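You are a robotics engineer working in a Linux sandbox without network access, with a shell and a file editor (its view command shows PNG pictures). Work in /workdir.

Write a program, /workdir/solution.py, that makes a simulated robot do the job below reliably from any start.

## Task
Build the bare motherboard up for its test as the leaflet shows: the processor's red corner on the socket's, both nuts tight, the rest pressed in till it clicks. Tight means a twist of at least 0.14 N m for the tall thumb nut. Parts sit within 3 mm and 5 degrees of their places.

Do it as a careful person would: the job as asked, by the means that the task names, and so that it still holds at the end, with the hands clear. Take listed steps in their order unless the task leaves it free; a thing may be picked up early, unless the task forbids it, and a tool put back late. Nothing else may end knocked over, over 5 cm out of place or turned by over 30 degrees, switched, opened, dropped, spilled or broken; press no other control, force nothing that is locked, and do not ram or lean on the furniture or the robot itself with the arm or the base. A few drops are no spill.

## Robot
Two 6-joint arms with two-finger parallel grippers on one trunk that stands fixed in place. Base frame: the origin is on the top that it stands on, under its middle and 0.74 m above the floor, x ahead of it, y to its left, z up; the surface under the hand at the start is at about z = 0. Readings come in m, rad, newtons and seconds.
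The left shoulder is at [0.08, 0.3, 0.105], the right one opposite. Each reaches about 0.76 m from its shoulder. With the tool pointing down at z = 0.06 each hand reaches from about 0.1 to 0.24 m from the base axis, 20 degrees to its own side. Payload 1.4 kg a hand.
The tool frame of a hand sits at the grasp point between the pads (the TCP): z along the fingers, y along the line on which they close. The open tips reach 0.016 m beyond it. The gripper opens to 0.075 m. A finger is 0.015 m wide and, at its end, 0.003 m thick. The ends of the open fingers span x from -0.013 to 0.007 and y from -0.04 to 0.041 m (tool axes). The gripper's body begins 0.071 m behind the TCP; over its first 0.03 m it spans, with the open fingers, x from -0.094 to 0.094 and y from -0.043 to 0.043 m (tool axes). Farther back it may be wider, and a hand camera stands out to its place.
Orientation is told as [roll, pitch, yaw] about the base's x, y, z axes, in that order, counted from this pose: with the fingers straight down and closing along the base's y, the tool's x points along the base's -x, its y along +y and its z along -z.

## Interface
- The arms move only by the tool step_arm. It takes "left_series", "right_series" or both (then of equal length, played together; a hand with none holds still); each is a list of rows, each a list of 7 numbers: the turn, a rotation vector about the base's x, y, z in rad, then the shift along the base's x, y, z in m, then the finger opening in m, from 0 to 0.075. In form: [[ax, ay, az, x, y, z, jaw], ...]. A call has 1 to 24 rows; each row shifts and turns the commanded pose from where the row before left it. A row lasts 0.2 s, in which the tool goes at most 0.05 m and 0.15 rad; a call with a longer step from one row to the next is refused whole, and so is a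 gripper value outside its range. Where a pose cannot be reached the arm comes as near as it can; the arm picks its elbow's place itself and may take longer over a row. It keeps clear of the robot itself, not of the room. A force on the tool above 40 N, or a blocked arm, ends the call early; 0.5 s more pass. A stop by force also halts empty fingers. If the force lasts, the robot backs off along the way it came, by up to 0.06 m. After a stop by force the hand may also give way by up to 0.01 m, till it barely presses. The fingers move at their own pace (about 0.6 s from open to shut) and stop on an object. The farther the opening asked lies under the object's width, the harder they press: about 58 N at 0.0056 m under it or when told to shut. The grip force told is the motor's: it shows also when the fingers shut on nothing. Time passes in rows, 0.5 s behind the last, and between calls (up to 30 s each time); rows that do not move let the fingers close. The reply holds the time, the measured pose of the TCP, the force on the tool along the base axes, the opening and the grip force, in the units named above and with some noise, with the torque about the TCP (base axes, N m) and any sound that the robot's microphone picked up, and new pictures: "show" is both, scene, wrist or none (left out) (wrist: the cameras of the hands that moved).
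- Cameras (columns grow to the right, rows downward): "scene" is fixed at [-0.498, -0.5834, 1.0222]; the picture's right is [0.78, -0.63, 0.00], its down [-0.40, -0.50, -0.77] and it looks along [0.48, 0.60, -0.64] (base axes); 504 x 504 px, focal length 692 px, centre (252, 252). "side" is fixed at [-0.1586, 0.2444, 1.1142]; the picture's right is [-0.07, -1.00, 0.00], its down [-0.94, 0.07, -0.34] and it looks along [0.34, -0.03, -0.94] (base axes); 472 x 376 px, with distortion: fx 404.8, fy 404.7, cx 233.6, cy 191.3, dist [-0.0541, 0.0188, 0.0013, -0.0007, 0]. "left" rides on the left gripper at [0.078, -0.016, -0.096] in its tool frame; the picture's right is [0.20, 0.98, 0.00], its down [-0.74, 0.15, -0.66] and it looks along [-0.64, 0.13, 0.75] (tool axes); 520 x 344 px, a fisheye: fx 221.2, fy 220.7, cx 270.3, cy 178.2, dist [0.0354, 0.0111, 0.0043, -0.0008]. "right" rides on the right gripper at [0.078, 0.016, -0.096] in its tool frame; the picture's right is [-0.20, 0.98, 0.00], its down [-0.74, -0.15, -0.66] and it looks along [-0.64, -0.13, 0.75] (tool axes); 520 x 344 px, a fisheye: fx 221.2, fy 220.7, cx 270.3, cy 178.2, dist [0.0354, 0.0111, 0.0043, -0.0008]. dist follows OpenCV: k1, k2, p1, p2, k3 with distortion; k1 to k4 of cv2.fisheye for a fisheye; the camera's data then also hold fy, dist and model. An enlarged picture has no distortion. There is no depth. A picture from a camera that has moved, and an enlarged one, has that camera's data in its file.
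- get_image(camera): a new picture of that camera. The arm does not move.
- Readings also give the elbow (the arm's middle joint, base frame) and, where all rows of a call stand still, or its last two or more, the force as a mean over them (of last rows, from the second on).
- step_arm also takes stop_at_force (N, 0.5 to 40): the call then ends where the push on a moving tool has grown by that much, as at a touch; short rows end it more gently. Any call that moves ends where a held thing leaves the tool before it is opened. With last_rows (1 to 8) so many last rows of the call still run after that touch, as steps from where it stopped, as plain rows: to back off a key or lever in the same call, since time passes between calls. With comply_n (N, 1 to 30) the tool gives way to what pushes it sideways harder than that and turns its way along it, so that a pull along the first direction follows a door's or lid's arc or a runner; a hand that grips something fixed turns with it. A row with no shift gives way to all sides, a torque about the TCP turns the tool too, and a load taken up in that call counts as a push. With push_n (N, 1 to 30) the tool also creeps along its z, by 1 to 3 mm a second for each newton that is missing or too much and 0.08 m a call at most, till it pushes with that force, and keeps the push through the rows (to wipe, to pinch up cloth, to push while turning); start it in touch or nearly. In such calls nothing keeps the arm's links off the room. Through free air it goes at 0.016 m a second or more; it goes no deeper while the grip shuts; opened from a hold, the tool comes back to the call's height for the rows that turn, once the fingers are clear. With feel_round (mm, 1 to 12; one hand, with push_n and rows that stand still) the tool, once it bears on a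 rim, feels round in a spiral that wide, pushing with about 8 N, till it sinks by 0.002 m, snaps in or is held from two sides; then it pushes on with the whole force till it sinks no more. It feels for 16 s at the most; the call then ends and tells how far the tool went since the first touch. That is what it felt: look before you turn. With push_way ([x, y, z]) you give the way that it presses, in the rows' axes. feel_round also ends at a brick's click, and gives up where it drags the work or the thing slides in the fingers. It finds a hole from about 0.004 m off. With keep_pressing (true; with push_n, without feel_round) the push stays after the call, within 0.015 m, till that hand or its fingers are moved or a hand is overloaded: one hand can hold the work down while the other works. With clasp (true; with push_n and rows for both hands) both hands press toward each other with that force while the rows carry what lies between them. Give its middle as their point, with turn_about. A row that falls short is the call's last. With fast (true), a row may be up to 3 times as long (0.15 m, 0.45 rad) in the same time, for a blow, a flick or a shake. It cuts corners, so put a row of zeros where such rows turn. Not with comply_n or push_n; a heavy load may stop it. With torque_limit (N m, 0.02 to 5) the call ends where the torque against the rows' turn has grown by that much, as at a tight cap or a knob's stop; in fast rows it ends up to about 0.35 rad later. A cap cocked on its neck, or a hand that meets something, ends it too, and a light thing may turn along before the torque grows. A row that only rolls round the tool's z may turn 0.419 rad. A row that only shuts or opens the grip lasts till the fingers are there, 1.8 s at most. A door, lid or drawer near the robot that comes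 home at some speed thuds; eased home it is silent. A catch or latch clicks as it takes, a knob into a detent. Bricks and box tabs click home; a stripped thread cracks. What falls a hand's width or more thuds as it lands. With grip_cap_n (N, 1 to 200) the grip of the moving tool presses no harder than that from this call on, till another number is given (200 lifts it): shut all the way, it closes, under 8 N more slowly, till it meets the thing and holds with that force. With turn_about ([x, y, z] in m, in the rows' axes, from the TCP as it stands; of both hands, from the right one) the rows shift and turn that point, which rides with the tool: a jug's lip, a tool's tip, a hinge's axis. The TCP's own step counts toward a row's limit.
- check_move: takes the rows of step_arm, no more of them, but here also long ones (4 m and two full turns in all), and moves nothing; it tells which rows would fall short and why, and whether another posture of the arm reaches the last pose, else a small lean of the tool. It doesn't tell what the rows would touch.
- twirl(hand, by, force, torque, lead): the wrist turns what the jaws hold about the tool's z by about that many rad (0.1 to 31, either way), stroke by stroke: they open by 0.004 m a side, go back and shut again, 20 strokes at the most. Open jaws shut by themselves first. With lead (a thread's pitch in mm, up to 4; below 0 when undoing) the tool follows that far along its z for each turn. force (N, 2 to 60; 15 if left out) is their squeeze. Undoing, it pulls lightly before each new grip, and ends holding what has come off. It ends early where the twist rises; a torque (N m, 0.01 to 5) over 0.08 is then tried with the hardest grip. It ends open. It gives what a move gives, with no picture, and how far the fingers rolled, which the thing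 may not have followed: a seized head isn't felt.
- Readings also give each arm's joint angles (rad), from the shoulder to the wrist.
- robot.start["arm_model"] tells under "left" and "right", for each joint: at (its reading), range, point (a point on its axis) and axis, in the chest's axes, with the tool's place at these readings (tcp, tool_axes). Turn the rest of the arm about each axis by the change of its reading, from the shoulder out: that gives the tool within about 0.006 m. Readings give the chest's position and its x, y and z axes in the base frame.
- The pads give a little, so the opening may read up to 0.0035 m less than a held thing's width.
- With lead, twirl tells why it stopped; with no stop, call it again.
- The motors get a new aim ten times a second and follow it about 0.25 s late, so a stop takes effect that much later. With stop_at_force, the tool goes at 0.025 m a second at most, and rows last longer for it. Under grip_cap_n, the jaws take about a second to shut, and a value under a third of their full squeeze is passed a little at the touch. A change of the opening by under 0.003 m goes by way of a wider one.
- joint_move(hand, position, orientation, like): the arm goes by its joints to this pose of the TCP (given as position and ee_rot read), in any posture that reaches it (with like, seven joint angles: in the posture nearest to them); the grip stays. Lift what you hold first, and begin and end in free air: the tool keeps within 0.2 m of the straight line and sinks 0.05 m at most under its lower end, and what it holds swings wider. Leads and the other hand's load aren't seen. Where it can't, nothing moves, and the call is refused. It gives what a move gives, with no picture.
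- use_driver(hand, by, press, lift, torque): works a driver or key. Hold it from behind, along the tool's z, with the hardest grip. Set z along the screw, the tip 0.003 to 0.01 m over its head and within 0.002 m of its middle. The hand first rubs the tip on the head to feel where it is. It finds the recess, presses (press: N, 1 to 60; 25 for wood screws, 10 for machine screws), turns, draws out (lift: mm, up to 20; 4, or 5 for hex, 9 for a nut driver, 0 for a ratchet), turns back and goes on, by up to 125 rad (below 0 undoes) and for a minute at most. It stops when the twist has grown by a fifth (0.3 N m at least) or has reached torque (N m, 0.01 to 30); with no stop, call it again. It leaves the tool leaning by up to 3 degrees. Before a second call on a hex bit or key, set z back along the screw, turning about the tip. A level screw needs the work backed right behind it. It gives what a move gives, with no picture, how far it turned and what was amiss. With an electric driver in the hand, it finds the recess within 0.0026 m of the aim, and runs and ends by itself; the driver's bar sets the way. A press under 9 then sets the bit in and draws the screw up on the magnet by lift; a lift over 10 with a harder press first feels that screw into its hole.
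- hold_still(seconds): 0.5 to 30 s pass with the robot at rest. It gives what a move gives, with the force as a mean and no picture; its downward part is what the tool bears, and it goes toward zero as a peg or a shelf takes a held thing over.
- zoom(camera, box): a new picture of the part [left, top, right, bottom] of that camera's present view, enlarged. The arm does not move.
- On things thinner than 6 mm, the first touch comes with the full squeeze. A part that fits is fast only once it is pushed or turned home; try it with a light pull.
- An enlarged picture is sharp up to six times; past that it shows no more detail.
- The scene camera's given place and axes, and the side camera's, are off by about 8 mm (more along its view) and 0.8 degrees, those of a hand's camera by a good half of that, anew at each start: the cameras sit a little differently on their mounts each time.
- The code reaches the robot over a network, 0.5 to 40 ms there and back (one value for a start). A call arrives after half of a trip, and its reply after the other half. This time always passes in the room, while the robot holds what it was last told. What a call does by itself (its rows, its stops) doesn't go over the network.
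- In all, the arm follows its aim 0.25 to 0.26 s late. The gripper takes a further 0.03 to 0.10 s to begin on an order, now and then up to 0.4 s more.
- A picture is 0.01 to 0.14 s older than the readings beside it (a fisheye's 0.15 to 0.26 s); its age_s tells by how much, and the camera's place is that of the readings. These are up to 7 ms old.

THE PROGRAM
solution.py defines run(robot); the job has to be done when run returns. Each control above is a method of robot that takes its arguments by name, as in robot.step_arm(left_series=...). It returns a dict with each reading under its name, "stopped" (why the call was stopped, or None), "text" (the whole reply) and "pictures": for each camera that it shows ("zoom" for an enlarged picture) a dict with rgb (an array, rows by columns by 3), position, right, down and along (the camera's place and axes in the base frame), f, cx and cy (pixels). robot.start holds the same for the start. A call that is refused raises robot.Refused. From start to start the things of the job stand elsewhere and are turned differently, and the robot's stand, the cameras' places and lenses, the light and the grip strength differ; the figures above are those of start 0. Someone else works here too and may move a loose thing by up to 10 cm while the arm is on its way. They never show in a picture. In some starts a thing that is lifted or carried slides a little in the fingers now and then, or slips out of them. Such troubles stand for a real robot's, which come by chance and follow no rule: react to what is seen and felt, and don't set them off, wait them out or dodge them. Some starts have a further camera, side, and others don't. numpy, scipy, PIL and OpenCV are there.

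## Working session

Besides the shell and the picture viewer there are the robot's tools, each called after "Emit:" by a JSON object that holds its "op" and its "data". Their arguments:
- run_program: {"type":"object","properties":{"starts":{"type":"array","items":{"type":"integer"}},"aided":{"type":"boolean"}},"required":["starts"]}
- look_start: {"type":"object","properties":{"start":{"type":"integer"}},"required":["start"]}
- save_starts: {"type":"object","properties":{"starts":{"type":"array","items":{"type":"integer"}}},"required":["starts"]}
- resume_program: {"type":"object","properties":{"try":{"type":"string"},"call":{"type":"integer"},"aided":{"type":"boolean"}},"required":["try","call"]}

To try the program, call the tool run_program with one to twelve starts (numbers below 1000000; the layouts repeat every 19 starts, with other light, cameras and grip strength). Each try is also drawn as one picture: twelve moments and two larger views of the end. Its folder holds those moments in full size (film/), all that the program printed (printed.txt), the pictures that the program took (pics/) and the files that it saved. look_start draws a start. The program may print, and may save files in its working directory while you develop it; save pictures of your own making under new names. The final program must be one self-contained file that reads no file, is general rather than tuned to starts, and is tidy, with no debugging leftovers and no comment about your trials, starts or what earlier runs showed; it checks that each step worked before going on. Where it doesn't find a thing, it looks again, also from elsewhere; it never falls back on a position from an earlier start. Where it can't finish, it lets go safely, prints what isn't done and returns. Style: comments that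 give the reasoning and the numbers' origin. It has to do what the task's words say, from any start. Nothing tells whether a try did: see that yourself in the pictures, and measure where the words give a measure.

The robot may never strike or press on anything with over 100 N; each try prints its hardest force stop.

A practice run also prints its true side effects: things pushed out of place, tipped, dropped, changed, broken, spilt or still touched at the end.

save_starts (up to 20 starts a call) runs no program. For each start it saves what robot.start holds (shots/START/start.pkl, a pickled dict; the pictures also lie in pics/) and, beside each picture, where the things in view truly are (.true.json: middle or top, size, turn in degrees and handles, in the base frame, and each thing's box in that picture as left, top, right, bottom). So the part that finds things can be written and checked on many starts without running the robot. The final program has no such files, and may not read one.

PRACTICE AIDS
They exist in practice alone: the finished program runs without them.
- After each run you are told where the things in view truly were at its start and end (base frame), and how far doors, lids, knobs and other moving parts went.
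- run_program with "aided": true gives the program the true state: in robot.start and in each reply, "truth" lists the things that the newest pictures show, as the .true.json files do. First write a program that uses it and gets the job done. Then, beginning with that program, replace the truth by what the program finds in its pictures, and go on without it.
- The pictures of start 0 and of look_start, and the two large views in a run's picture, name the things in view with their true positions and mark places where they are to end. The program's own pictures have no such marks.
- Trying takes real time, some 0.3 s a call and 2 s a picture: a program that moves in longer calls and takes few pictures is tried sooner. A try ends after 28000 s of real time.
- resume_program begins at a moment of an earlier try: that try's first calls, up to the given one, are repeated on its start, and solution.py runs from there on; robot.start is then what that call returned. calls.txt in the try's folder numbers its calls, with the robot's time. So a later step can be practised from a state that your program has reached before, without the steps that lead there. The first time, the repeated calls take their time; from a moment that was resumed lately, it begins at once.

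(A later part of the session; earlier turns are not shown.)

View /tmp/m.png

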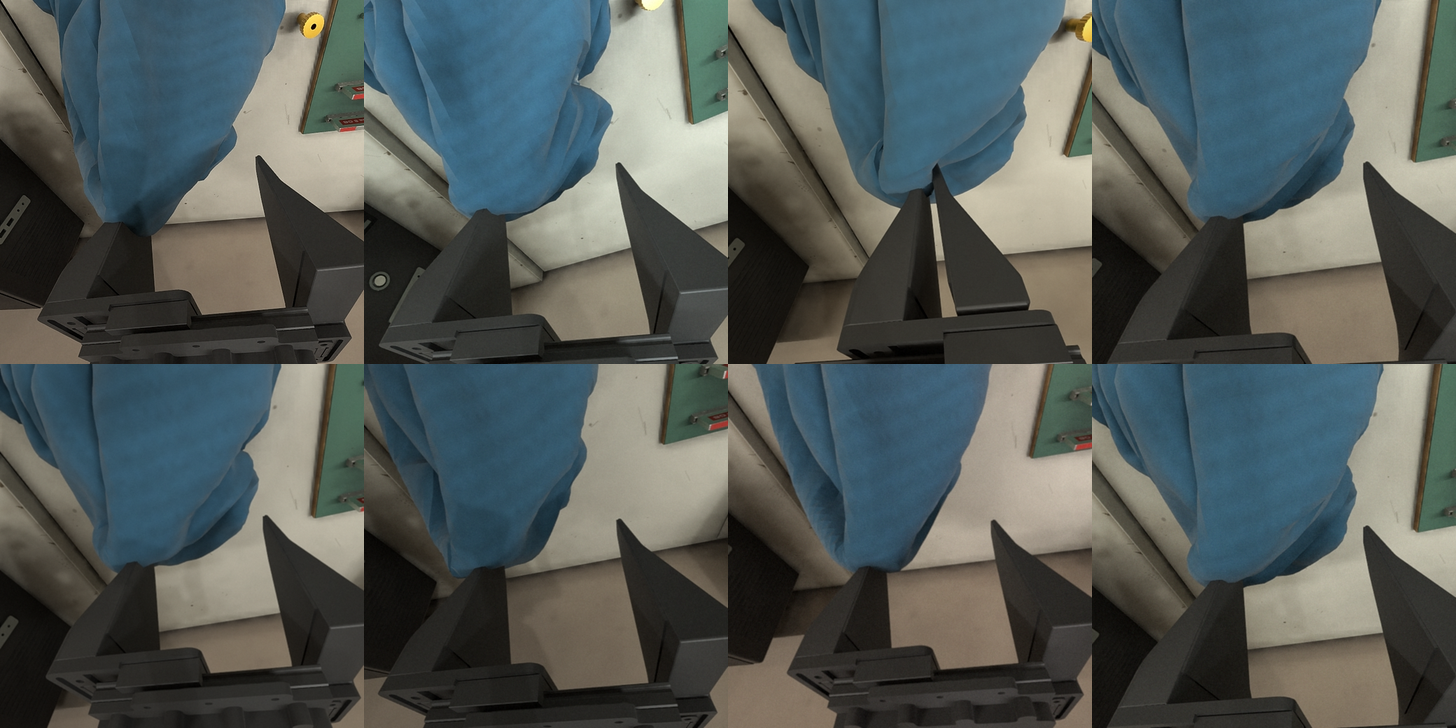

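```bash
cd /workdir && ls -la . src dev && cat src/a_geometry.py src/b_kinematics.py
```

```text
.:
total 44
drwxr-xr-x  9 agent agent 4096 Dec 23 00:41 .
drwxr-xr-x 22 root  root  4096 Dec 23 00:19 ..
drwx------  3 agent agent 4096 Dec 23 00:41 .config
drwxr-xr-x  3 agent agent 4096 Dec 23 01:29 dev
drwxr-xr-x  2 agent agent 4096 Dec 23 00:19 pics
drwxr-xr-x 28 agent agent 4096 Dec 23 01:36 runs
drwxr-xr-x 22 agent agent 4096 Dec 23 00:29 shots
-rw-r--r--  1 agent agent   71 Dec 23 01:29 solution.py
drwxr-xr-x  3 agent agent 4096 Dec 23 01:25 src
drwxr-xr-x  3 agent agent 4096 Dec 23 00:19 start0

dev:
total 668
drwxr-xr-x 3 agent agent   4096 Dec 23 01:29 .
drwxr-xr-x 9 agent agent   4096 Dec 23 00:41 ..
drwxr-xr-x 2 agent agent   4096 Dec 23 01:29 __pycache__
-rw-r--r-- 1 agent agent 195193 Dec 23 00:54 board0.pkl
-rw-r--r-- 1 agent agent 211848 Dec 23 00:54 board1.pkl
-rw-r--r-- 1 agent agent   1932 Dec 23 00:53 cal_board.py
-rw-r--r-- 1 agent agent   2504 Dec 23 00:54 cal_board2.py
-rw-r--r-- 1 agent agent   2555 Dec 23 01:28 cal_finger.py
-rw-r--r-- 1 agent agent   5715 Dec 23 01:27 cal_parts.py
-rw-r--r-- 1 agent agent   1148 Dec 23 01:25 cal_station.py
-rw-r--r-- 1 agent agent   5985 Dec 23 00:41 collect.py
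-rw-r--r-- 1 agent agent   4838 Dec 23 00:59 collect2.py
-rw-r--r-- 1 agent agent   2140 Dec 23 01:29 collect3.py
-rw-r--r-- 1 agent agent    496 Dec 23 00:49 data.py
-rw-r--r-- 1 agent agent   5381 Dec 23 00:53 fit0.py
-rw-r--r-- 1 agent agent   1525 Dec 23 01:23 hand1.py
-rw-r--r-- 1 agent agent   1017 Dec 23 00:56 intr.py
-rw-r--r-- 1 agent agent  32576 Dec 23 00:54 kin.pkl
-rw-r--r-- 1 agent agent   2632 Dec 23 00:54 kinfit.py
-rw-r--r-- 1 agent agent   2916 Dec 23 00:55 kinfit2.py
-rw-r--r-- 1 agent agent   1647 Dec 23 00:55 kinx.pkl
-rw-r--r-- 1 agent agent    562 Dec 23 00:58 matz.py
-rw-r--r-- 1 agent agent    570 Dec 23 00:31 mont.py
-rw-r--r-- 1 agent agent   3914 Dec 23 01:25 pcal.py
-rw-r--r-- 1 agent agent  64722 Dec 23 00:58 poses004.pkl
-rw-r--r-- 1 agent agent   1461 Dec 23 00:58 poses004.py
-rw-r--r-- 1 agent agent  13722 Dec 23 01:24 poses005.pkl
-rw-r--r-- 1 agent agent   1584 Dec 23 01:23 poses005.py
-rw-r--r-- 1 agent agent   1358 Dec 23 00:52 rect1.py
-rw-r--r-- 1 agent agent    907 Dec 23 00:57 rect2.py
-rw-r--r-- 1 agent agent    780 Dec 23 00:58 rect3.py
-rw-r--r-- 1 agent agent    684 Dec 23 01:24 rect4.py
-rw-r--r-- 1 agent agent  19241 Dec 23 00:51 sfm.pkl
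-rw-r--r-- 1 agent agent   3970 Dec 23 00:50 sfm.py
-rw-r--r-- 1 agent agent   1299 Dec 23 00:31 show_truth.py
-rw-r--r-- 1 agent agent    510 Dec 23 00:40 t_kin.py

src:
total 52
drwxr-xr-x 3 agent agent 4096 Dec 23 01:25 .
drwxr-xr-x 9 agent agent 4096 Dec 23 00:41 ..
drwxr-xr-x 2 agent agent 4096 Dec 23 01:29 __pycache__
-rw-r--r-- 1 agent agent 3298 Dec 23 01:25 a_geometry.py
-rw-r--r-- 1 agent agent 4877 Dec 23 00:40 b_kinematics.py
-rw-r--r-- 1 agent agent 6918 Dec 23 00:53 c_shapes.py
-rw-r--r-- 1 agent agent 2359 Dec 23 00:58 d_station.py
-rw-r--r-- 1 agent agent 5041 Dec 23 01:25 g_calibration.py
-rw-r--r-- 1 agent agent 6838 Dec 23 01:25 h_edges.py
import itertools
import re

import cv2
import numpy as np
from scipy.spatial.transform import Rotation

MM = 1e-3
DEG = np.pi / 180
X, Y, Z = np.eye(3)


# ---------------------------------------------------------------------------------------------
# Geometry. A pose is a 4 x 4 matrix; most functions also take stacks of them.
# ---------------------------------------------------------------------------------------------

def norm(v):
    return np.linalg.norm(v, axis=-1)


def unit(v):
    v = np.asarray(v, float)
    return v / np.maximum(norm(v), 1e-12)[..., None]


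def dot(a, b):
    return np.einsum('...i,...i->...', a, b)


def wrap(angle):
    return (angle + np.pi) % (2 * np.pi) - np.pi


def rot(vector):
    """Rotation matrices of rotation vectors."""
    vector = np.array(vector, float)
    return Rotation.from_rotvec(vector.reshape(-1, 3)).as_matrix().reshape(vector.shape + (3,))


def rotvec(matrix):
    """Rotation vectors of rotation matrices or poses."""
    matrix = np.array(matrix[..., :3, :3])
    return Rotation.from_matrix(matrix.reshape(-1, 3, 3)).as_rotvec().reshape(matrix.shape[:-1])


def pose(place=(0, 0, 0), turn=np.eye(3)):
    place, turn = np.asarray(place, float), np.asarray(turn, float)
    out = np.zeros(np.broadcast_shapes(place.shape[:-1], turn.shape[:-2]) + (4, 4))
    out[..., :3, :3], out[..., :3, 3], out[..., 3, 3] = turn, place, 1
    return out


def turned(vector):
    return pose(turn=rot(vector))


def inv(frame):
    back = np.swapaxes(frame[..., :3, :3], -1, -2)
    return pose(-np.einsum('...ij,...j->...i', back, frame[..., :3, 3]), back)


def apply(frame, points):
    """Points (n x 3, or a single one) given in a frame, in the axes that the frame is given in."""
    points = np.asarray(points)
    if points.ndim == 1:
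        return frame[..., :3, :3] @ points + frame[..., :3, 3]
    return points @ np.swapaxes(frame[..., :3, :3], -1, -2) + frame[..., None, :3, 3]


def shifted(frame, by):
    return pose(frame[..., :3, 3] + by, frame[..., :3, :3])


def nudged(frame, step):
    """The pose turned about its own origin by step[:3] and shifted by step[3:], in outer axes."""
    step = np.asarray(step, float)
    return pose(frame[..., :3, 3] + step[..., 3:], rot(step[..., :3]) @ frame[..., :3, :3])


def step_between(start, end):
    """The step that nudges one pose into another: also the form of a row of step_arm."""
    turn = rotvec(end[..., :3, :3] @ np.swapaxes(start[..., :3, :3], -1, -2))
    return np.concatenate([turn, end[..., :3, 3] - start[..., :3, 3]], axis=-1)


def gap_between(a, b):
    """Distance and angle between poses."""
    step = step_between(a, b)
    return norm(step[..., 3:]), norm(step[..., :3])


def whitener(covariance):
    return np.linalg.inv(np.linalg.cholesky(covariance))


def spread(turn, shift):
    """A covariance of a pose from the spreads of its turn and of its shift."""
    return np.diag(np.r_[turn * np.ones(3), shift * np.ones(3)] ** 2)


def carried(covariance, lever=np.zeros(3), turn=np.eye(3)):
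    """A pose's covariance as it is for a point at this lever from its origin, in turned axes."""
    change = np.eye(6)
    change[3:, :3] = np.cross(lever, np.eye(3))
    change = np.kron(np.eye(2), turn) @ change
    return change @ covariance @ change.T
from a_geometry import *


# ---------------------------------------------------------------------------------------------
# Kinematics
# ---------------------------------------------------------------------------------------------

class Linkage:
    """One arm: a yaw joint, three pitch joints in an upright plane, a side swing and a roll.

    All lengths, signs and ranges are taken from the robot's own arm model. Postures are six
    angles with the same signs for both arms; zero swing means fingers in the arm's plane."""

    JOINTS = [0, 1, 3, 4, 5, 6]  # the third of the seven reported joints does not move

    def __init__(self, model, chest):
        points = np.array(model['point'])[self.JOINTS] + chest
        axes = np.array(model['axis'])[self.JOINTS]
        tool = pose(np.array(model['tcp']) + chest, np.array(model['tool_axes']).T)
        wrist = points[4] + axes[4] * dot(points[5] - points[4], axes[4])
        self.foot = np.array([*points[0, :2], points[1, 2]])
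        self.reach_out = norm(points[1] - self.foot)
        self.lengths = norm(np.diff([points[1], points[2], points[3], wrist], axis=0))
        self.wrist = apply(inv(tool), wrist) * [1, 0, 1]
        here = self.solve(tool)[0][0]
        self.signs = np.sign(dot(self.chain(here)[2], axes))
        self.zero = np.array(model['at'])[self.JOINTS] - self.signs * here
        ends = (np.array(model['range'])[self.JOINTS].T - self.zero) * self.signs
        self.low, self.high = ends.min(0), ends.max(0)

    def chain(self, q):
        """Tool pose, and a point on and the direction of each joint's axis."""
        q = np.asarray(q, float)
        out = np.stack([np.cos(q[..., 0]), np.sin(q[..., 0]), 0 * q[..., 0]], -1)
        side = np.cross(Z, out)
        points = [self.foot + 0 * out, self.foot + self.reach_out * out]
        pitches = np.cumsum(q[..., 1:4], axis=-1)
        for k, length in enumerate(self.lengths):
            link = np.sin(pitches[..., k, None]) * out + np.cos(pitches[..., k, None]) * Z
            points.append(points[-1] + length * link)
        swing_axis = np.cross(side, link)
        swing, roll = q[..., 4, None], q[..., 5, None]
        z = np.cos(swing) * link - np.sin(swing) * side
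        x = np.cos(roll) * swing_axis + np.sin(roll) * np.cross(z, swing_axis)
        turn = np.stack([x, np.cross(z, x), z], -1)
        tool = pose(points[-1] - turn @ self.wrist, turn)
        axes = [Z + 0 * out, side, side, side, swing_axis, z]
        return tool, np.stack(points + [points[-1]], -2), np.stack(axes, -2)

    def tool(self, q):
        return self.chain(q)[0]

    def solve(self, tool):
        """The two elbow-up postures (wrist either way round) of a tool pose, and which exist."""
        wrist = apply(tool, self.wrist) - self.foot
        yaw = np.arctan2(wrist[..., 1], wrist[..., 0])
        out = unit(wrist * [1, 1, 0])
        side = np.cross(Z, out)
        x, z = tool[..., :3, 0], tool[..., :3, 2]
        upper, fore, last = self.lengths
        postures, exist = [], []
        for way in (1, -1):
            swing_axis = way * unit(np.cross(side, z))
            link = np.cross(swing_axis, side)
            span = wrist - last * link - self.reach_out * out
            cosine = (dot(span, span) - upper ** 2 - fore ** 2) / (2 * upper * fore)
            elbow = np.arccos(np.clip(cosine, -1, 1))
            shoulder = (np.arctan2(dot(span, out), span[..., 2])
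                        - np.arctan2(fore * np.sin(elbow), upper + fore * np.cos(elbow)))
            pitch = wrap(np.arctan2(dot(link, out), link[..., 2]) - shoulder - elbow)
            swing = np.arctan2(-dot(z, side), dot(z, link))
            roll = np.arctan2(dot(x, np.cross(z, swing_axis)), dot(x, swing_axis))
            postures.append(np.stack([yaw, shoulder, elbow, pitch, swing, roll], -1))
            exist.append(np.abs(cosine) < 1)
        return np.array(postures), np.array(exist)

    def room(self, q):
        """How far the joint nearest to its end is from it."""
        return np.minimum(q - self.low, self.high - q).min(-1)

    def posture(self, tool):
        """The posture of a tool pose and its room, which is negative out of reach."""
        postures, exist = self.solve(tool)
        return postures[0], np.where(exist[0], self.room(postures[0]), -1.0)

    def jacobian(self, q):
        """Tool step (turn, shift) for a unit turn of each joint, as columns."""
        tool, points, axes = self.chain(q)
        lever = tool[..., None, :3, 3] - points
        return np.swapaxes(np.concatenate([axes, np.cross(axes, lever)], -1), -1, -2)


def read_pose(reading, side):
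    """The tool pose in a reply; its angles count from fingers down, closing along y."""
    turn = Rotation.from_euler('xyz', reading[side + '_ee_rot']).as_matrix()
    return pose(reading[side + '_position'], turn @ np.diag([-1.0, 1, -1]))
```

```bash
cd /workdir && cat src/c_shapes.py src/d_station.py
```

```text
from b_kinematics import *
from scipy.spatial import ConvexHull


# ---------------------------------------------------------------------------------------------
# Shapes: everything is built of convex solids. Sizes are given in mm and kept in m.
# ---------------------------------------------------------------------------------------------

COLOURS = ['mat', 'table', 'black', 'white', 'metal', 'red', 'gold', 'purple', 'green', 'blue',
           'wood']


class Solid:
    """The convex hull of some corners. A fillet rounds its edges; a soft one can't be gripped."""

    def __init__(self, corners, colour, fillet=0.0, soft=False):
        self.corners = np.array(corners, float) * MM
        self.colour, self.fillet, self.soft = COLOURS.index(colour), fillet * MM, soft
        self.hull = ConvexHull(self.corners)
        self.planes = np.unique(self.hull.equations.round(9), axis=0)

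    def edges(self):
        """Each edge's two ends and the normals of its two faces."""
        normals = self.hull.equations[:, :3]
        for face, others in enumerate(self.hull.neighbors):
            for k, other in enumerate(others):
                if face < other and normals[face] @ normals[other] < 0.9999:
                    ends = np.delete(self.hull.simplices[face], k)
                    yield self.corners[ends], normals[[face, other]]


def box(x0, x1, y0, y1, z0, z1, colour, **more):
    return [Solid(list(itertools.product((x0, x1), (y0, y1), (z0, z1))), colour, **more)]


def block(x, y, length, width, z0, z1, colour, **more):
    return box(x - length / 2, x + length / 2, y - width / 2, y + width / 2, z0, z1, colour, **more)


def prism(outline, z0, z1, colour, **more):
    return [Solid([(x, y, z) for x, y in outline for z in (z0, z1)], colour, **more)]


def rod(x, y, diameter, z0, z1, colour, **more):
    angles = np.arange(20) * np.pi / 10
    ring = diameter / 2 * 1.008 * np.c_[np.cos(angles), np.sin(angles)]  # as large as the circle
    return prism(ring + [x, y], z0, z1, colour, **more)


def rim(x, y, length, width, wall, z0, z1, colour):
    """Four walls round an open rectangle of this outer size."""
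    walls = []
    for way in (-1, 1):
        walls += block(x + way * (length - wall) / 2, y, wall, width, z0, z1, colour)
        walls += block(x, y + way * (width - wall) / 2, length - 2 * wall, wall, z0, z1, colour)
    return walls


class Shape:
    """A rigid set of solids, with points along its edges at the given spacing (mm)."""

    def __init__(self, solids, spacing=1.0):
        self.solids = solids
        self.corners = np.concatenate([s.corners for s in solids])
        self.lows = np.array([s.corners.min(0) for s in solids], np.float32)
        self.highs = np.array([s.corners.max(0) for s in solids], np.float32)
        self.middle = (self.corners.min(0) + self.corners.max(0)) / 2
        self.radius = norm(self.corners - self.middle).max()
        self.colours = np.array([s.colour for s in solids])
        self.planes = np.tile([0, 0, 0, -1.0], (len(solids), max(len(s.planes) for s in solids), 1))
        for k, solid in enumerate(solids):
            self.planes[k, :len(solid.planes)] = solid.planes
        self.sample_edges(spacing * MM)

    def colour_at(self, points):
        """The colour of the solid that each point lies in, or -1 in the open."""
        found = np.full(len(points), -1)
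        for solid, low, high in zip(self.solids, self.lows, self.highs):
            near = np.flatnonzero(((points > low) & (points < high)).all(1))
            inside = (points[near] @ solid.planes[:, :3].T + solid.planes[:, 3] < 0).all(1)
            found[near[inside]] = solid.colour
        return found

    def sample_edges(self, spacing):
        rows = []
        for k, solid in enumerate(self.solids):
            for (a, b), normals in solid.edges():
                length = norm(b - a) - 2 * solid.fillet
                count = int(length / spacing + 0.8)
                along = solid.fillet + (np.arange(count)[:, None] + 0.5) / max(count, 1) * length
                rest = np.r_[unit(b - a), normals.ravel(), solid.fillet, k]
                rows.append(np.c_[a + along * unit(b - a), np.tile(rest, (len(along), 1))])
        rows = np.random.default_rng(0).permutation(np.concatenate(rows))
        # An edge shows unless it is buried, or is a seam between flush solids of one colour.
        points, first, second = rows[:, :3], rows[:, 6:9], rows[:, 9:12]
        around = np.array([self.colour_at(points + 0.02 * MM * unit(a * first + b * second))
                           for a, b in ((1, 1), (1, -1), (-1, 1))])
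        smooth = dot(first, second) > 0.8
        filled = (around >= 0).sum(0)
        seam = (filled == 1) & (around.max(0) == self.colours[rows[:, 13].astype(int)])
        keep = np.where(smooth, around[0] < 0, (filled < 3) & ~seam)
        rows = rows[keep]
        self.edge_points, self.edge_ways = rows[:, :3], rows[:, 3:6]
        self.edge_normals = rows[:, 6:12].reshape(-1, 2, 3)
        self.edge_fillets, self.edge_solids = rows[:, 12], rows[:, 13].astype(int)
        self.edge_rounded = smooth[keep] | (self.edge_fillets > 0)

    def hides(self, points, eye, margin=-0.04 * MM):
        """Which points the solids, grown by the margin, hide from the eye (all in own axes)."""
        hidden = np.zeros(len(points), bool)
        rays = eye - points
        start, pace = points.astype(np.float32), (1 / (rays + 1e-12)).astype(np.float32)
        enter, leave = np.float32(0), np.float32(1)
        for k in range(3):
            a = (self.lows[:, k] - np.float32(margin) - start[:, k, None]) * pace[:, k, None]
            b = (self.highs[:, k] + np.float32(margin) - start[:, k, None]) * pace[:, k, None]
            enter, leave = np.maximum(enter, np.minimum(a, b)), np.minimum(leave, np.maximum(a, b))
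        ray, solid = np.nonzero(enter < leave)
        planes = self.planes[solid]
        height = dot(planes[..., :3], points[ray, None]) + planes[..., 3] - margin
        climb = dot(planes[..., :3], rays[ray, None]) + 1e-15
        enter = np.where(climb < 0, -height / climb, 0).max(1, initial=0)
        leave = np.where(climb > 0, -height / climb, 1).min(1, initial=1)
        hidden[ray[enter < leave]] = True
        return hidden

    def facing_edges(self, eye):
        """The edge points that face the eye: their numbers, places and which are on an outline."""
        sight = eye - self.edge_points
        faces = (dot(self.edge_normals, sight[:, None]) > 0).sum(1)
        index = np.flatnonzero((faces == 1) | ((faces == 2) & ~self.edge_rounded))
        corner = self.edge_normals[index].sum(1)
        graze = unit(np.cross(self.edge_ways[index], sight[index]))
        graze *= np.sign(dot(graze, corner))[:, None]
        points = self.edge_points[index] + self.edge_fillets[index, None] * (graze - corner)
        return index, points, faces[index] == 1
from c_shapes import *


# ---------------------------------------------------------------------------------------------
# The test station, measured from close pictures. Its frame is the program's world frame: the
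# origin is on the table under the board's middle, x points to the ports, z up.
# ---------------------------------------------------------------------------------------------

MAT_TOP, PCB_TOP = 12.0, 31.0


def board_solids():
    def on_pcb(x, y, length, width, height, colour, **more):
        return block(x, y, length, width, PCB_TOP, PCB_TOP + height, colour, **more)

    solids = block(0, 0, 202, 240, MAT_TOP, PCB_TOP - 6, 'black', fillet=2.5)
    solids += block(0, 0, 191.6, 229.6, PCB_TOP - 1, PCB_TOP, 'blue', fillet=0.4)
    solids += rim(6, -40, 44.3, 44.3, 3, PCB_TOP, PCB_TOP + 6.1, 'white')
    solids += on_pcb(6, -40, 38.3, 38.3, 3.9, 'white')
    solids += block(6, -40, 34, 34, PCB_TOP + 3.9, PCB_TOP + 4, 'gold')
    solids += rim(55, -40, 18.5, 60.5, 2, PCB_TOP, PCB_TOP + 4.3, 'black')
    solids += rim(-68, 86, 36.5, 36.5, 2, PCB_TOP, PCB_TOP + 4.3, 'black')
    solids += on_pcb(-52, -40, 6, 138.5, 8, 'black') + on_pcb(-75, -40, 6, 138.5, 8, 'black')
    solids += on_pcb(12, 62, 90, 7.9, 11, 'white') + on_pcb(46, 100, 27, 7.8, 10.9, 'black')
    solids += on_pcb(-18, 101, 9.8, 12.8, 8, 'red') + on_pcb(-22, 36, 9.2, 16.8, 8, 'blue')
    solids += on_pcb(-78, 50, 6.8, 14.8, 7.8, 'black') + on_pcb(-34, 84, 14.2, 14.2, 1.3, 'black')
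    solids += on_pcb(10, -107.5, 52, 9, 11, 'white')
    solids += rod(28, 36, 20, PCB_TOP, PCB_TOP + 4, 'metal')
    for y, width, height, colour in ((14, 16, 15, 'metal'), (-14, 30, 12, 'blue'),
                                     (-46, 16, 16, 'metal'), (-68, 18, 16, 'metal'),
                                     (-92, 12, 15, 'white')):
        solids += on_pcb(87, y, 17, width, height, colour)
    capacitors = ([(39, -8 - 9 * k) for k in range(8)] + [(20 + 12 * k, 80) for k in range(4)]
                  + [(50, 30), (60, 30), (52, -92), (62, -92)])
    for x, y in capacitors:
        solids += rod(x, y, 6, PCB_TOP, PCB_TOP + 6, 'metal')
    for x, y in itertools.product((-88, 88), (-106, 106)):
        solids += rod(x, y, 6, PCB_TOP, PCB_TOP + 1.5, 'metal')
    for y in (4, -84):
        solids += rod(6, y, 4, PCB_TOP, PCB_TOP + 27, 'metal')
    return solids
```

```bash
cd /workdir && cat src/g_calibration.py src/h_edges.py
```

```text
from d_station import *


# ---------------------------------------------------------------------------------------------
# Where a hand truly is
# ---------------------------------------------------------------------------------------------

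class Calibration:
    """Turns an arm's read posture into the true poses of its tool and camera in the world.

    The unknowns are the arm's mount, the camera's mount and, for each joint, an offset, a slow
    wave, the sag under the arm's weight and the play. They are fitted to every camera pose that a
    picture of the board has given so far, and to the look at the hand's own fingers."""

    # Expected size of each unknown (rad, m, rad per N m): the task's figures for the mounts and
    # offsets, the rest from comparing readings with pictures.
    SPREAD = np.r_[[0.05] * 3, [0.03] * 3, [0.005] * 3, [0.005] * 3, [0.03] * 6, [0.004] * 12,
                   [1e-4, 0.001, 0.003, 0.007, 0.007, 0.007], [0.002] * 6]
    # Rough masses (kg) of upper arm, forearm, the two wrist links and the hand.
    MASSES = (1.2, 1.0, 0.47, 0.4, 0.6)

    def __init__(self, linkage, eye):
        self.linkage, self.told_eye = linkage, eye
        self.told_base = np.eye(4)
        self.values = np.zeros(len(self.SPREAD))
        self.covariance = np.diag(self.SPREAD ** 2)
        self.sights, self.finger_sights = [], []

    def base(self, values=None):
        values = self.values if values is None else values
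        foot = pose(self.linkage.foot)
        return self.told_base @ nudged(foot, values[..., :6]) @ inv(foot)

    def eye(self, values=None):
        return nudged(self.told_eye, (self.values if values is None else values)[..., 6:12])

    def joint_errors(self, q, came=0.0, values=None):
        """True less read angles. `came` is the way the yaw joint, which bears no weight, last went."""
        values = self.values if values is None else values
        tool, points, axes = self.linkage.chain(q)
        centres = [(points[..., k, :] + points[..., k + 1, :]) / 2 for k in (1, 2, 3, 4)]
        centres.append(apply(tool, np.array([-0.035, 0, -0.09])))
        load = np.zeros_like(q)
        for k, (mass, centre) in enumerate(zip(self.MASSES, centres)):
            moment = np.cross(centre[..., None, :] - points, -9.81 * mass * Z)
            load[..., :k + 2] += dot(moment, axes)[..., :k + 2]
        play = np.tanh(load / 0.1)
        play[..., 0] = -came
        terms = np.stack([np.ones_like(q), np.sin(q), np.cos(q), load, play], -2)
        return (terms * values[..., 12:].reshape(values.shape[:-1] + (5, 6))).sum(-2)

    def tool(self, q, came=0.0, values=None):
        return self.base(values) @ self.linkage.tool(q + self.joint_errors(q, came, values))

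    def camera(self, q, came=0.0, values=None):
        return self.tool(q, came, values) @ self.eye(values)

    def posture(self, tool):
        """The read posture that truly puts the tool at this pose, and its room."""
        true, room = self.linkage.posture(inv(self.base()) @ tool)
        q = true - self.joint_errors(true)
        return q, np.where(room > -1, np.minimum(room, self.linkage.room(q)), -1.0)

    def varied(self):
        """The values, then the values with each one changed a little."""
        return self.values + 1e-6 * np.eye(len(self.values) + 1, len(self.values), -1)

    def camera_covariance(self, q, came):
        cameras = self.camera(q, came, self.varied())
        slopes = step_between(cameras[0], cameras[1:]) / 1e-6
        return slopes.T @ self.covariance @ slopes

    def learn(self):
        """Least squares over all sights; one that disagrees with the rest loses its weight."""
        for _ in range(3):
            varied = self.varied()[:, None]
            misses = []
            if self.sights:
                q, came, cameras, whiten = map(np.array, zip(*self.sights))
                miss = step_between(cameras, self.camera(q, came, varied))
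                misses.append(np.einsum('nij,vnj->vni', whiten, miss))
            if self.finger_sights:
                eyes, whiten = map(np.array, zip(*self.finger_sights))
                misses.append(np.einsum('nij,vnj->vni', whiten, step_between(eyes, self.eye(varied))))
            misses = np.concatenate(misses, 1)
            slopes = (misses[1:] - misses[0]) / 1e-6
            change = np.zeros(len(self.values))
            weights = np.ones(misses.shape[1])
            for _ in range(4):
                weighted = (slopes * weights[:, None]).reshape(len(change), -1)
                normal = weighted @ slopes.reshape(len(change), -1).T + np.diag(self.SPREAD ** -2.0)
                self.covariance = np.linalg.inv(normal)
                change = -self.covariance @ (weighted @ misses[0].ravel() + self.values / self.SPREAD ** 2)
                left = misses[0] + np.einsum('v,vni->ni', change, slopes)
                weights = 1 / (1 + dot(left, left) / 20)
            self.values = self.values + change
            if np.abs(change).max() < 0.002:
                break
from g_calibration import *


# ---------------------------------------------------------------------------------------------
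# Measuring: a shape's edges are fitted to the edges in a picture.
# ---------------------------------------------------------------------------------------------

class View:
    """An enlarged picture with its camera's pose in the world and that pose's covariance.

    `blockers` lists the (shape, pose) of known things that may stand in front of what is sought."""

    def __init__(self, picture, camera, doubt, blockers=()):
        self.rgb, self.f = picture['rgb'], picture['f']
        self.centre = np.array([picture['cx'], picture['cy']]) - 0.5
        self.size = np.array(self.rgb.shape[1::-1])
        self.camera, self.doubt, self.blockers = camera, doubt, list(blockers)
        self.smooth = cv2.GaussianBlur(self.rgb.astype(np.float32), (0, 0), 0.8)
        # Most of a picture is plain, so its median slope is the slope of its grain.
        self.grain = float(np.median(norm(self.smooth[2::7, ::7] - self.smooth[:-2:7, ::7]))) / 2

    @property
    def eye(self):
        return self.camera[:3, 3]

    def pixels(self, points):
        local = (points - self.eye) @ self.camera[:3, :3]
        return self.centre + self.f * local[..., :2] / np.maximum(local[..., 2:], 1e-3)

    def holds(self, pixels, border=3):
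        return ((pixels > border) & (pixels < self.size - 1 - border)).all(-1)

    def blocked(self, points, margin=0.5 * MM):
        hidden = np.zeros(len(points), bool)
        for shape, frame in self.blockers:
            back = inv(frame)
            hidden |= shape.hides(apply(back, points), apply(back, self.eye), margin)
        return hidden

    def edges_of(self, shape, frame, most):
        """Visible edge points: their numbers, pixels, normals in the picture, and how many pixels
        a step of the pose moves each along its normal."""
        eye = apply(inv(frame), self.eye)
        index, points, _ = shape.facing_edges(eye)
        points = apply(frame, points)
        pixels = self.pixels(points)
        keep = np.flatnonzero(self.holds(pixels))[:3 * most]
        keep = keep[~shape.hides(shape.edge_points[index[keep]], eye)]
        keep = keep[~self.blocked(points[keep])][:most]
        index, points, pixels = index[keep], points[keep], pixels[keep]
        across = np.cross(points - self.eye, shape.edge_ways[index] @ frame[:3, :3].T)
        normals = across @ self.camera[:3, :2]
        depth = (points - self.eye) @ self.camera[:3, 2]
        across *= (self.f / depth / norm(normals))[:, None]
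        return index, pixels, unit(normals), np.c_[np.cross(points - frame[:3, 3], across), across]

    def steps_near(self, pixels, normals, reach):
        """The clearest steps of colour along each normal: their offsets and clearness (0 to 1)."""
        offsets = np.arange(-reach - 2, reach + 3)
        line = pixels[:, None] + normals[:, None] * offsets[:, None]
        along = normals[:, None, ::-1] * [1, -1]
        left, middle, right = (cv2.remap(self.smooth, (line + k * along).astype(np.float32), None,
                                         cv2.INTER_LINEAR, borderMode=cv2.BORDER_REPLICATE)
                               for k in (-2, 0, 2))
        profile = (left + middle + right) / 3
        # A slope along the edge belongs to some other edge that crosses it.
        slope = norm(profile[:, 2:] - profile[:, :-2]) / 2 - norm(left - right)[:, 1:-1] / 6
        before, here, after = slope[:, :-2], slope[:, 1:-1], slope[:, 2:]
        faint = 1.5 * self.grain + 0.015 * (norm(profile[:, 2:-2]) + 20)
        clear = np.where((here > before) & (here >= after), np.maximum(here, 0) / faint, 0) ** 2
        exact = offsets[2:-2] + 0.5 * (before - after) / np.minimum(before + after - 2 * here, -1e-6)
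        best = np.argsort(-clear, 1)[:, :3 + reach // 8]
        clear = np.take_along_axis(clear, best, 1)
        return np.where(clear > 0, np.take_along_axis(exact, best, 1), 0), clear / (clear + 1)


def nearest_steps(offsets, clear, expected, width):
    """For each edge point, the offset of the picture's step near the expected one, and its weight."""
    weights = clear * np.exp(-0.5 * ((offsets - expected[..., None]) / width) ** 2)
    total = weights.sum(-1)
    return (weights * offsets).sum(-1) / (total + 1e-9), total / (total + 0.15)


def fit_edges(view, shape, guess, doubt, tries=40, most=400):
    """The shape's pose as this view has it, its covariance, and the share of edges that were found.

    The search begins as wide as the doubt, from many random poses, and narrows down."""
    prior, frame = np.linalg.inv(doubt), guess
    starts = np.random.default_rng(0).multivariate_normal(np.zeros(6), doubt, tries + 1)
    starts[0] = 0
    reaches = None
    while reaches != []:
        _, pixels, normals, slopes = view.edges_of(shape, frame, most)
        if len(pixels) < 20:
            return guess, doubt, 0.0
        if reaches is None:
            widest = np.clip(3 * np.sqrt(dot(slopes @ doubt, slopes).mean()), 5, 64)
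            reaches = [int(widest / 2.5 ** k) for k in range(4) if widest / 2.5 ** k >= 5] + [4, 3]
        reach = reaches.pop(0)
        offsets, clear = view.steps_near(pixels, normals, reach)
        pull = prior @ step_between(guess, frame)
        products = (slopes[:, :, None] * slopes[:, None]).reshape(len(slopes), -1)
        # Points of one edge share their errors: all together count as some 40 free ones.
        share = min(1.0, 40 / len(slopes))
        steps = starts
        for width in np.geomspace(max(reach / (4 if len(starts) > 1 else 2.5), 1), max(reach / 12, 0.9), 7):
            found, weights = nearest_steps(offsets, clear, steps @ slopes.T, width)
            scaled = weights * share / (0.6 * width) ** 2
            normal = (scaled @ products).reshape(-1, 6, 6) + prior
            steps = np.linalg.solve(normal, ((scaled * found) @ slopes - pull)[..., None])[..., 0]
        best = np.argmax(weights.mean(1) - 0.002 * dot(steps @ prior, steps))
        frame, starts = nudged(frame, steps[best]), starts[:1]
    return frame, np.linalg.inv(normal[best]), weights[best].mean() / 0.87


def measure(views, shape, guess, doubt, tries=40):
    """A pose from several views, each trusted only as far as its camera's pose is known."""
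    frame, qualities = guess, []
    for view in views:
        loose = doubt + carried(view.doubt, frame[:3, 3] - view.eye)
        seen, left, quality = fit_edges(view, shape, frame, loose, tries)
        qualities.append(quality)
        if quality > 0.25:
            gain = doubt @ np.linalg.inv(loose)
            frame = nudged(frame, gain @ step_between(frame, seen))
            doubt = doubt - gain @ (loose - left) @ gain.T
    return frame, (doubt + doubt.T) / 2, np.array(qualities)
```

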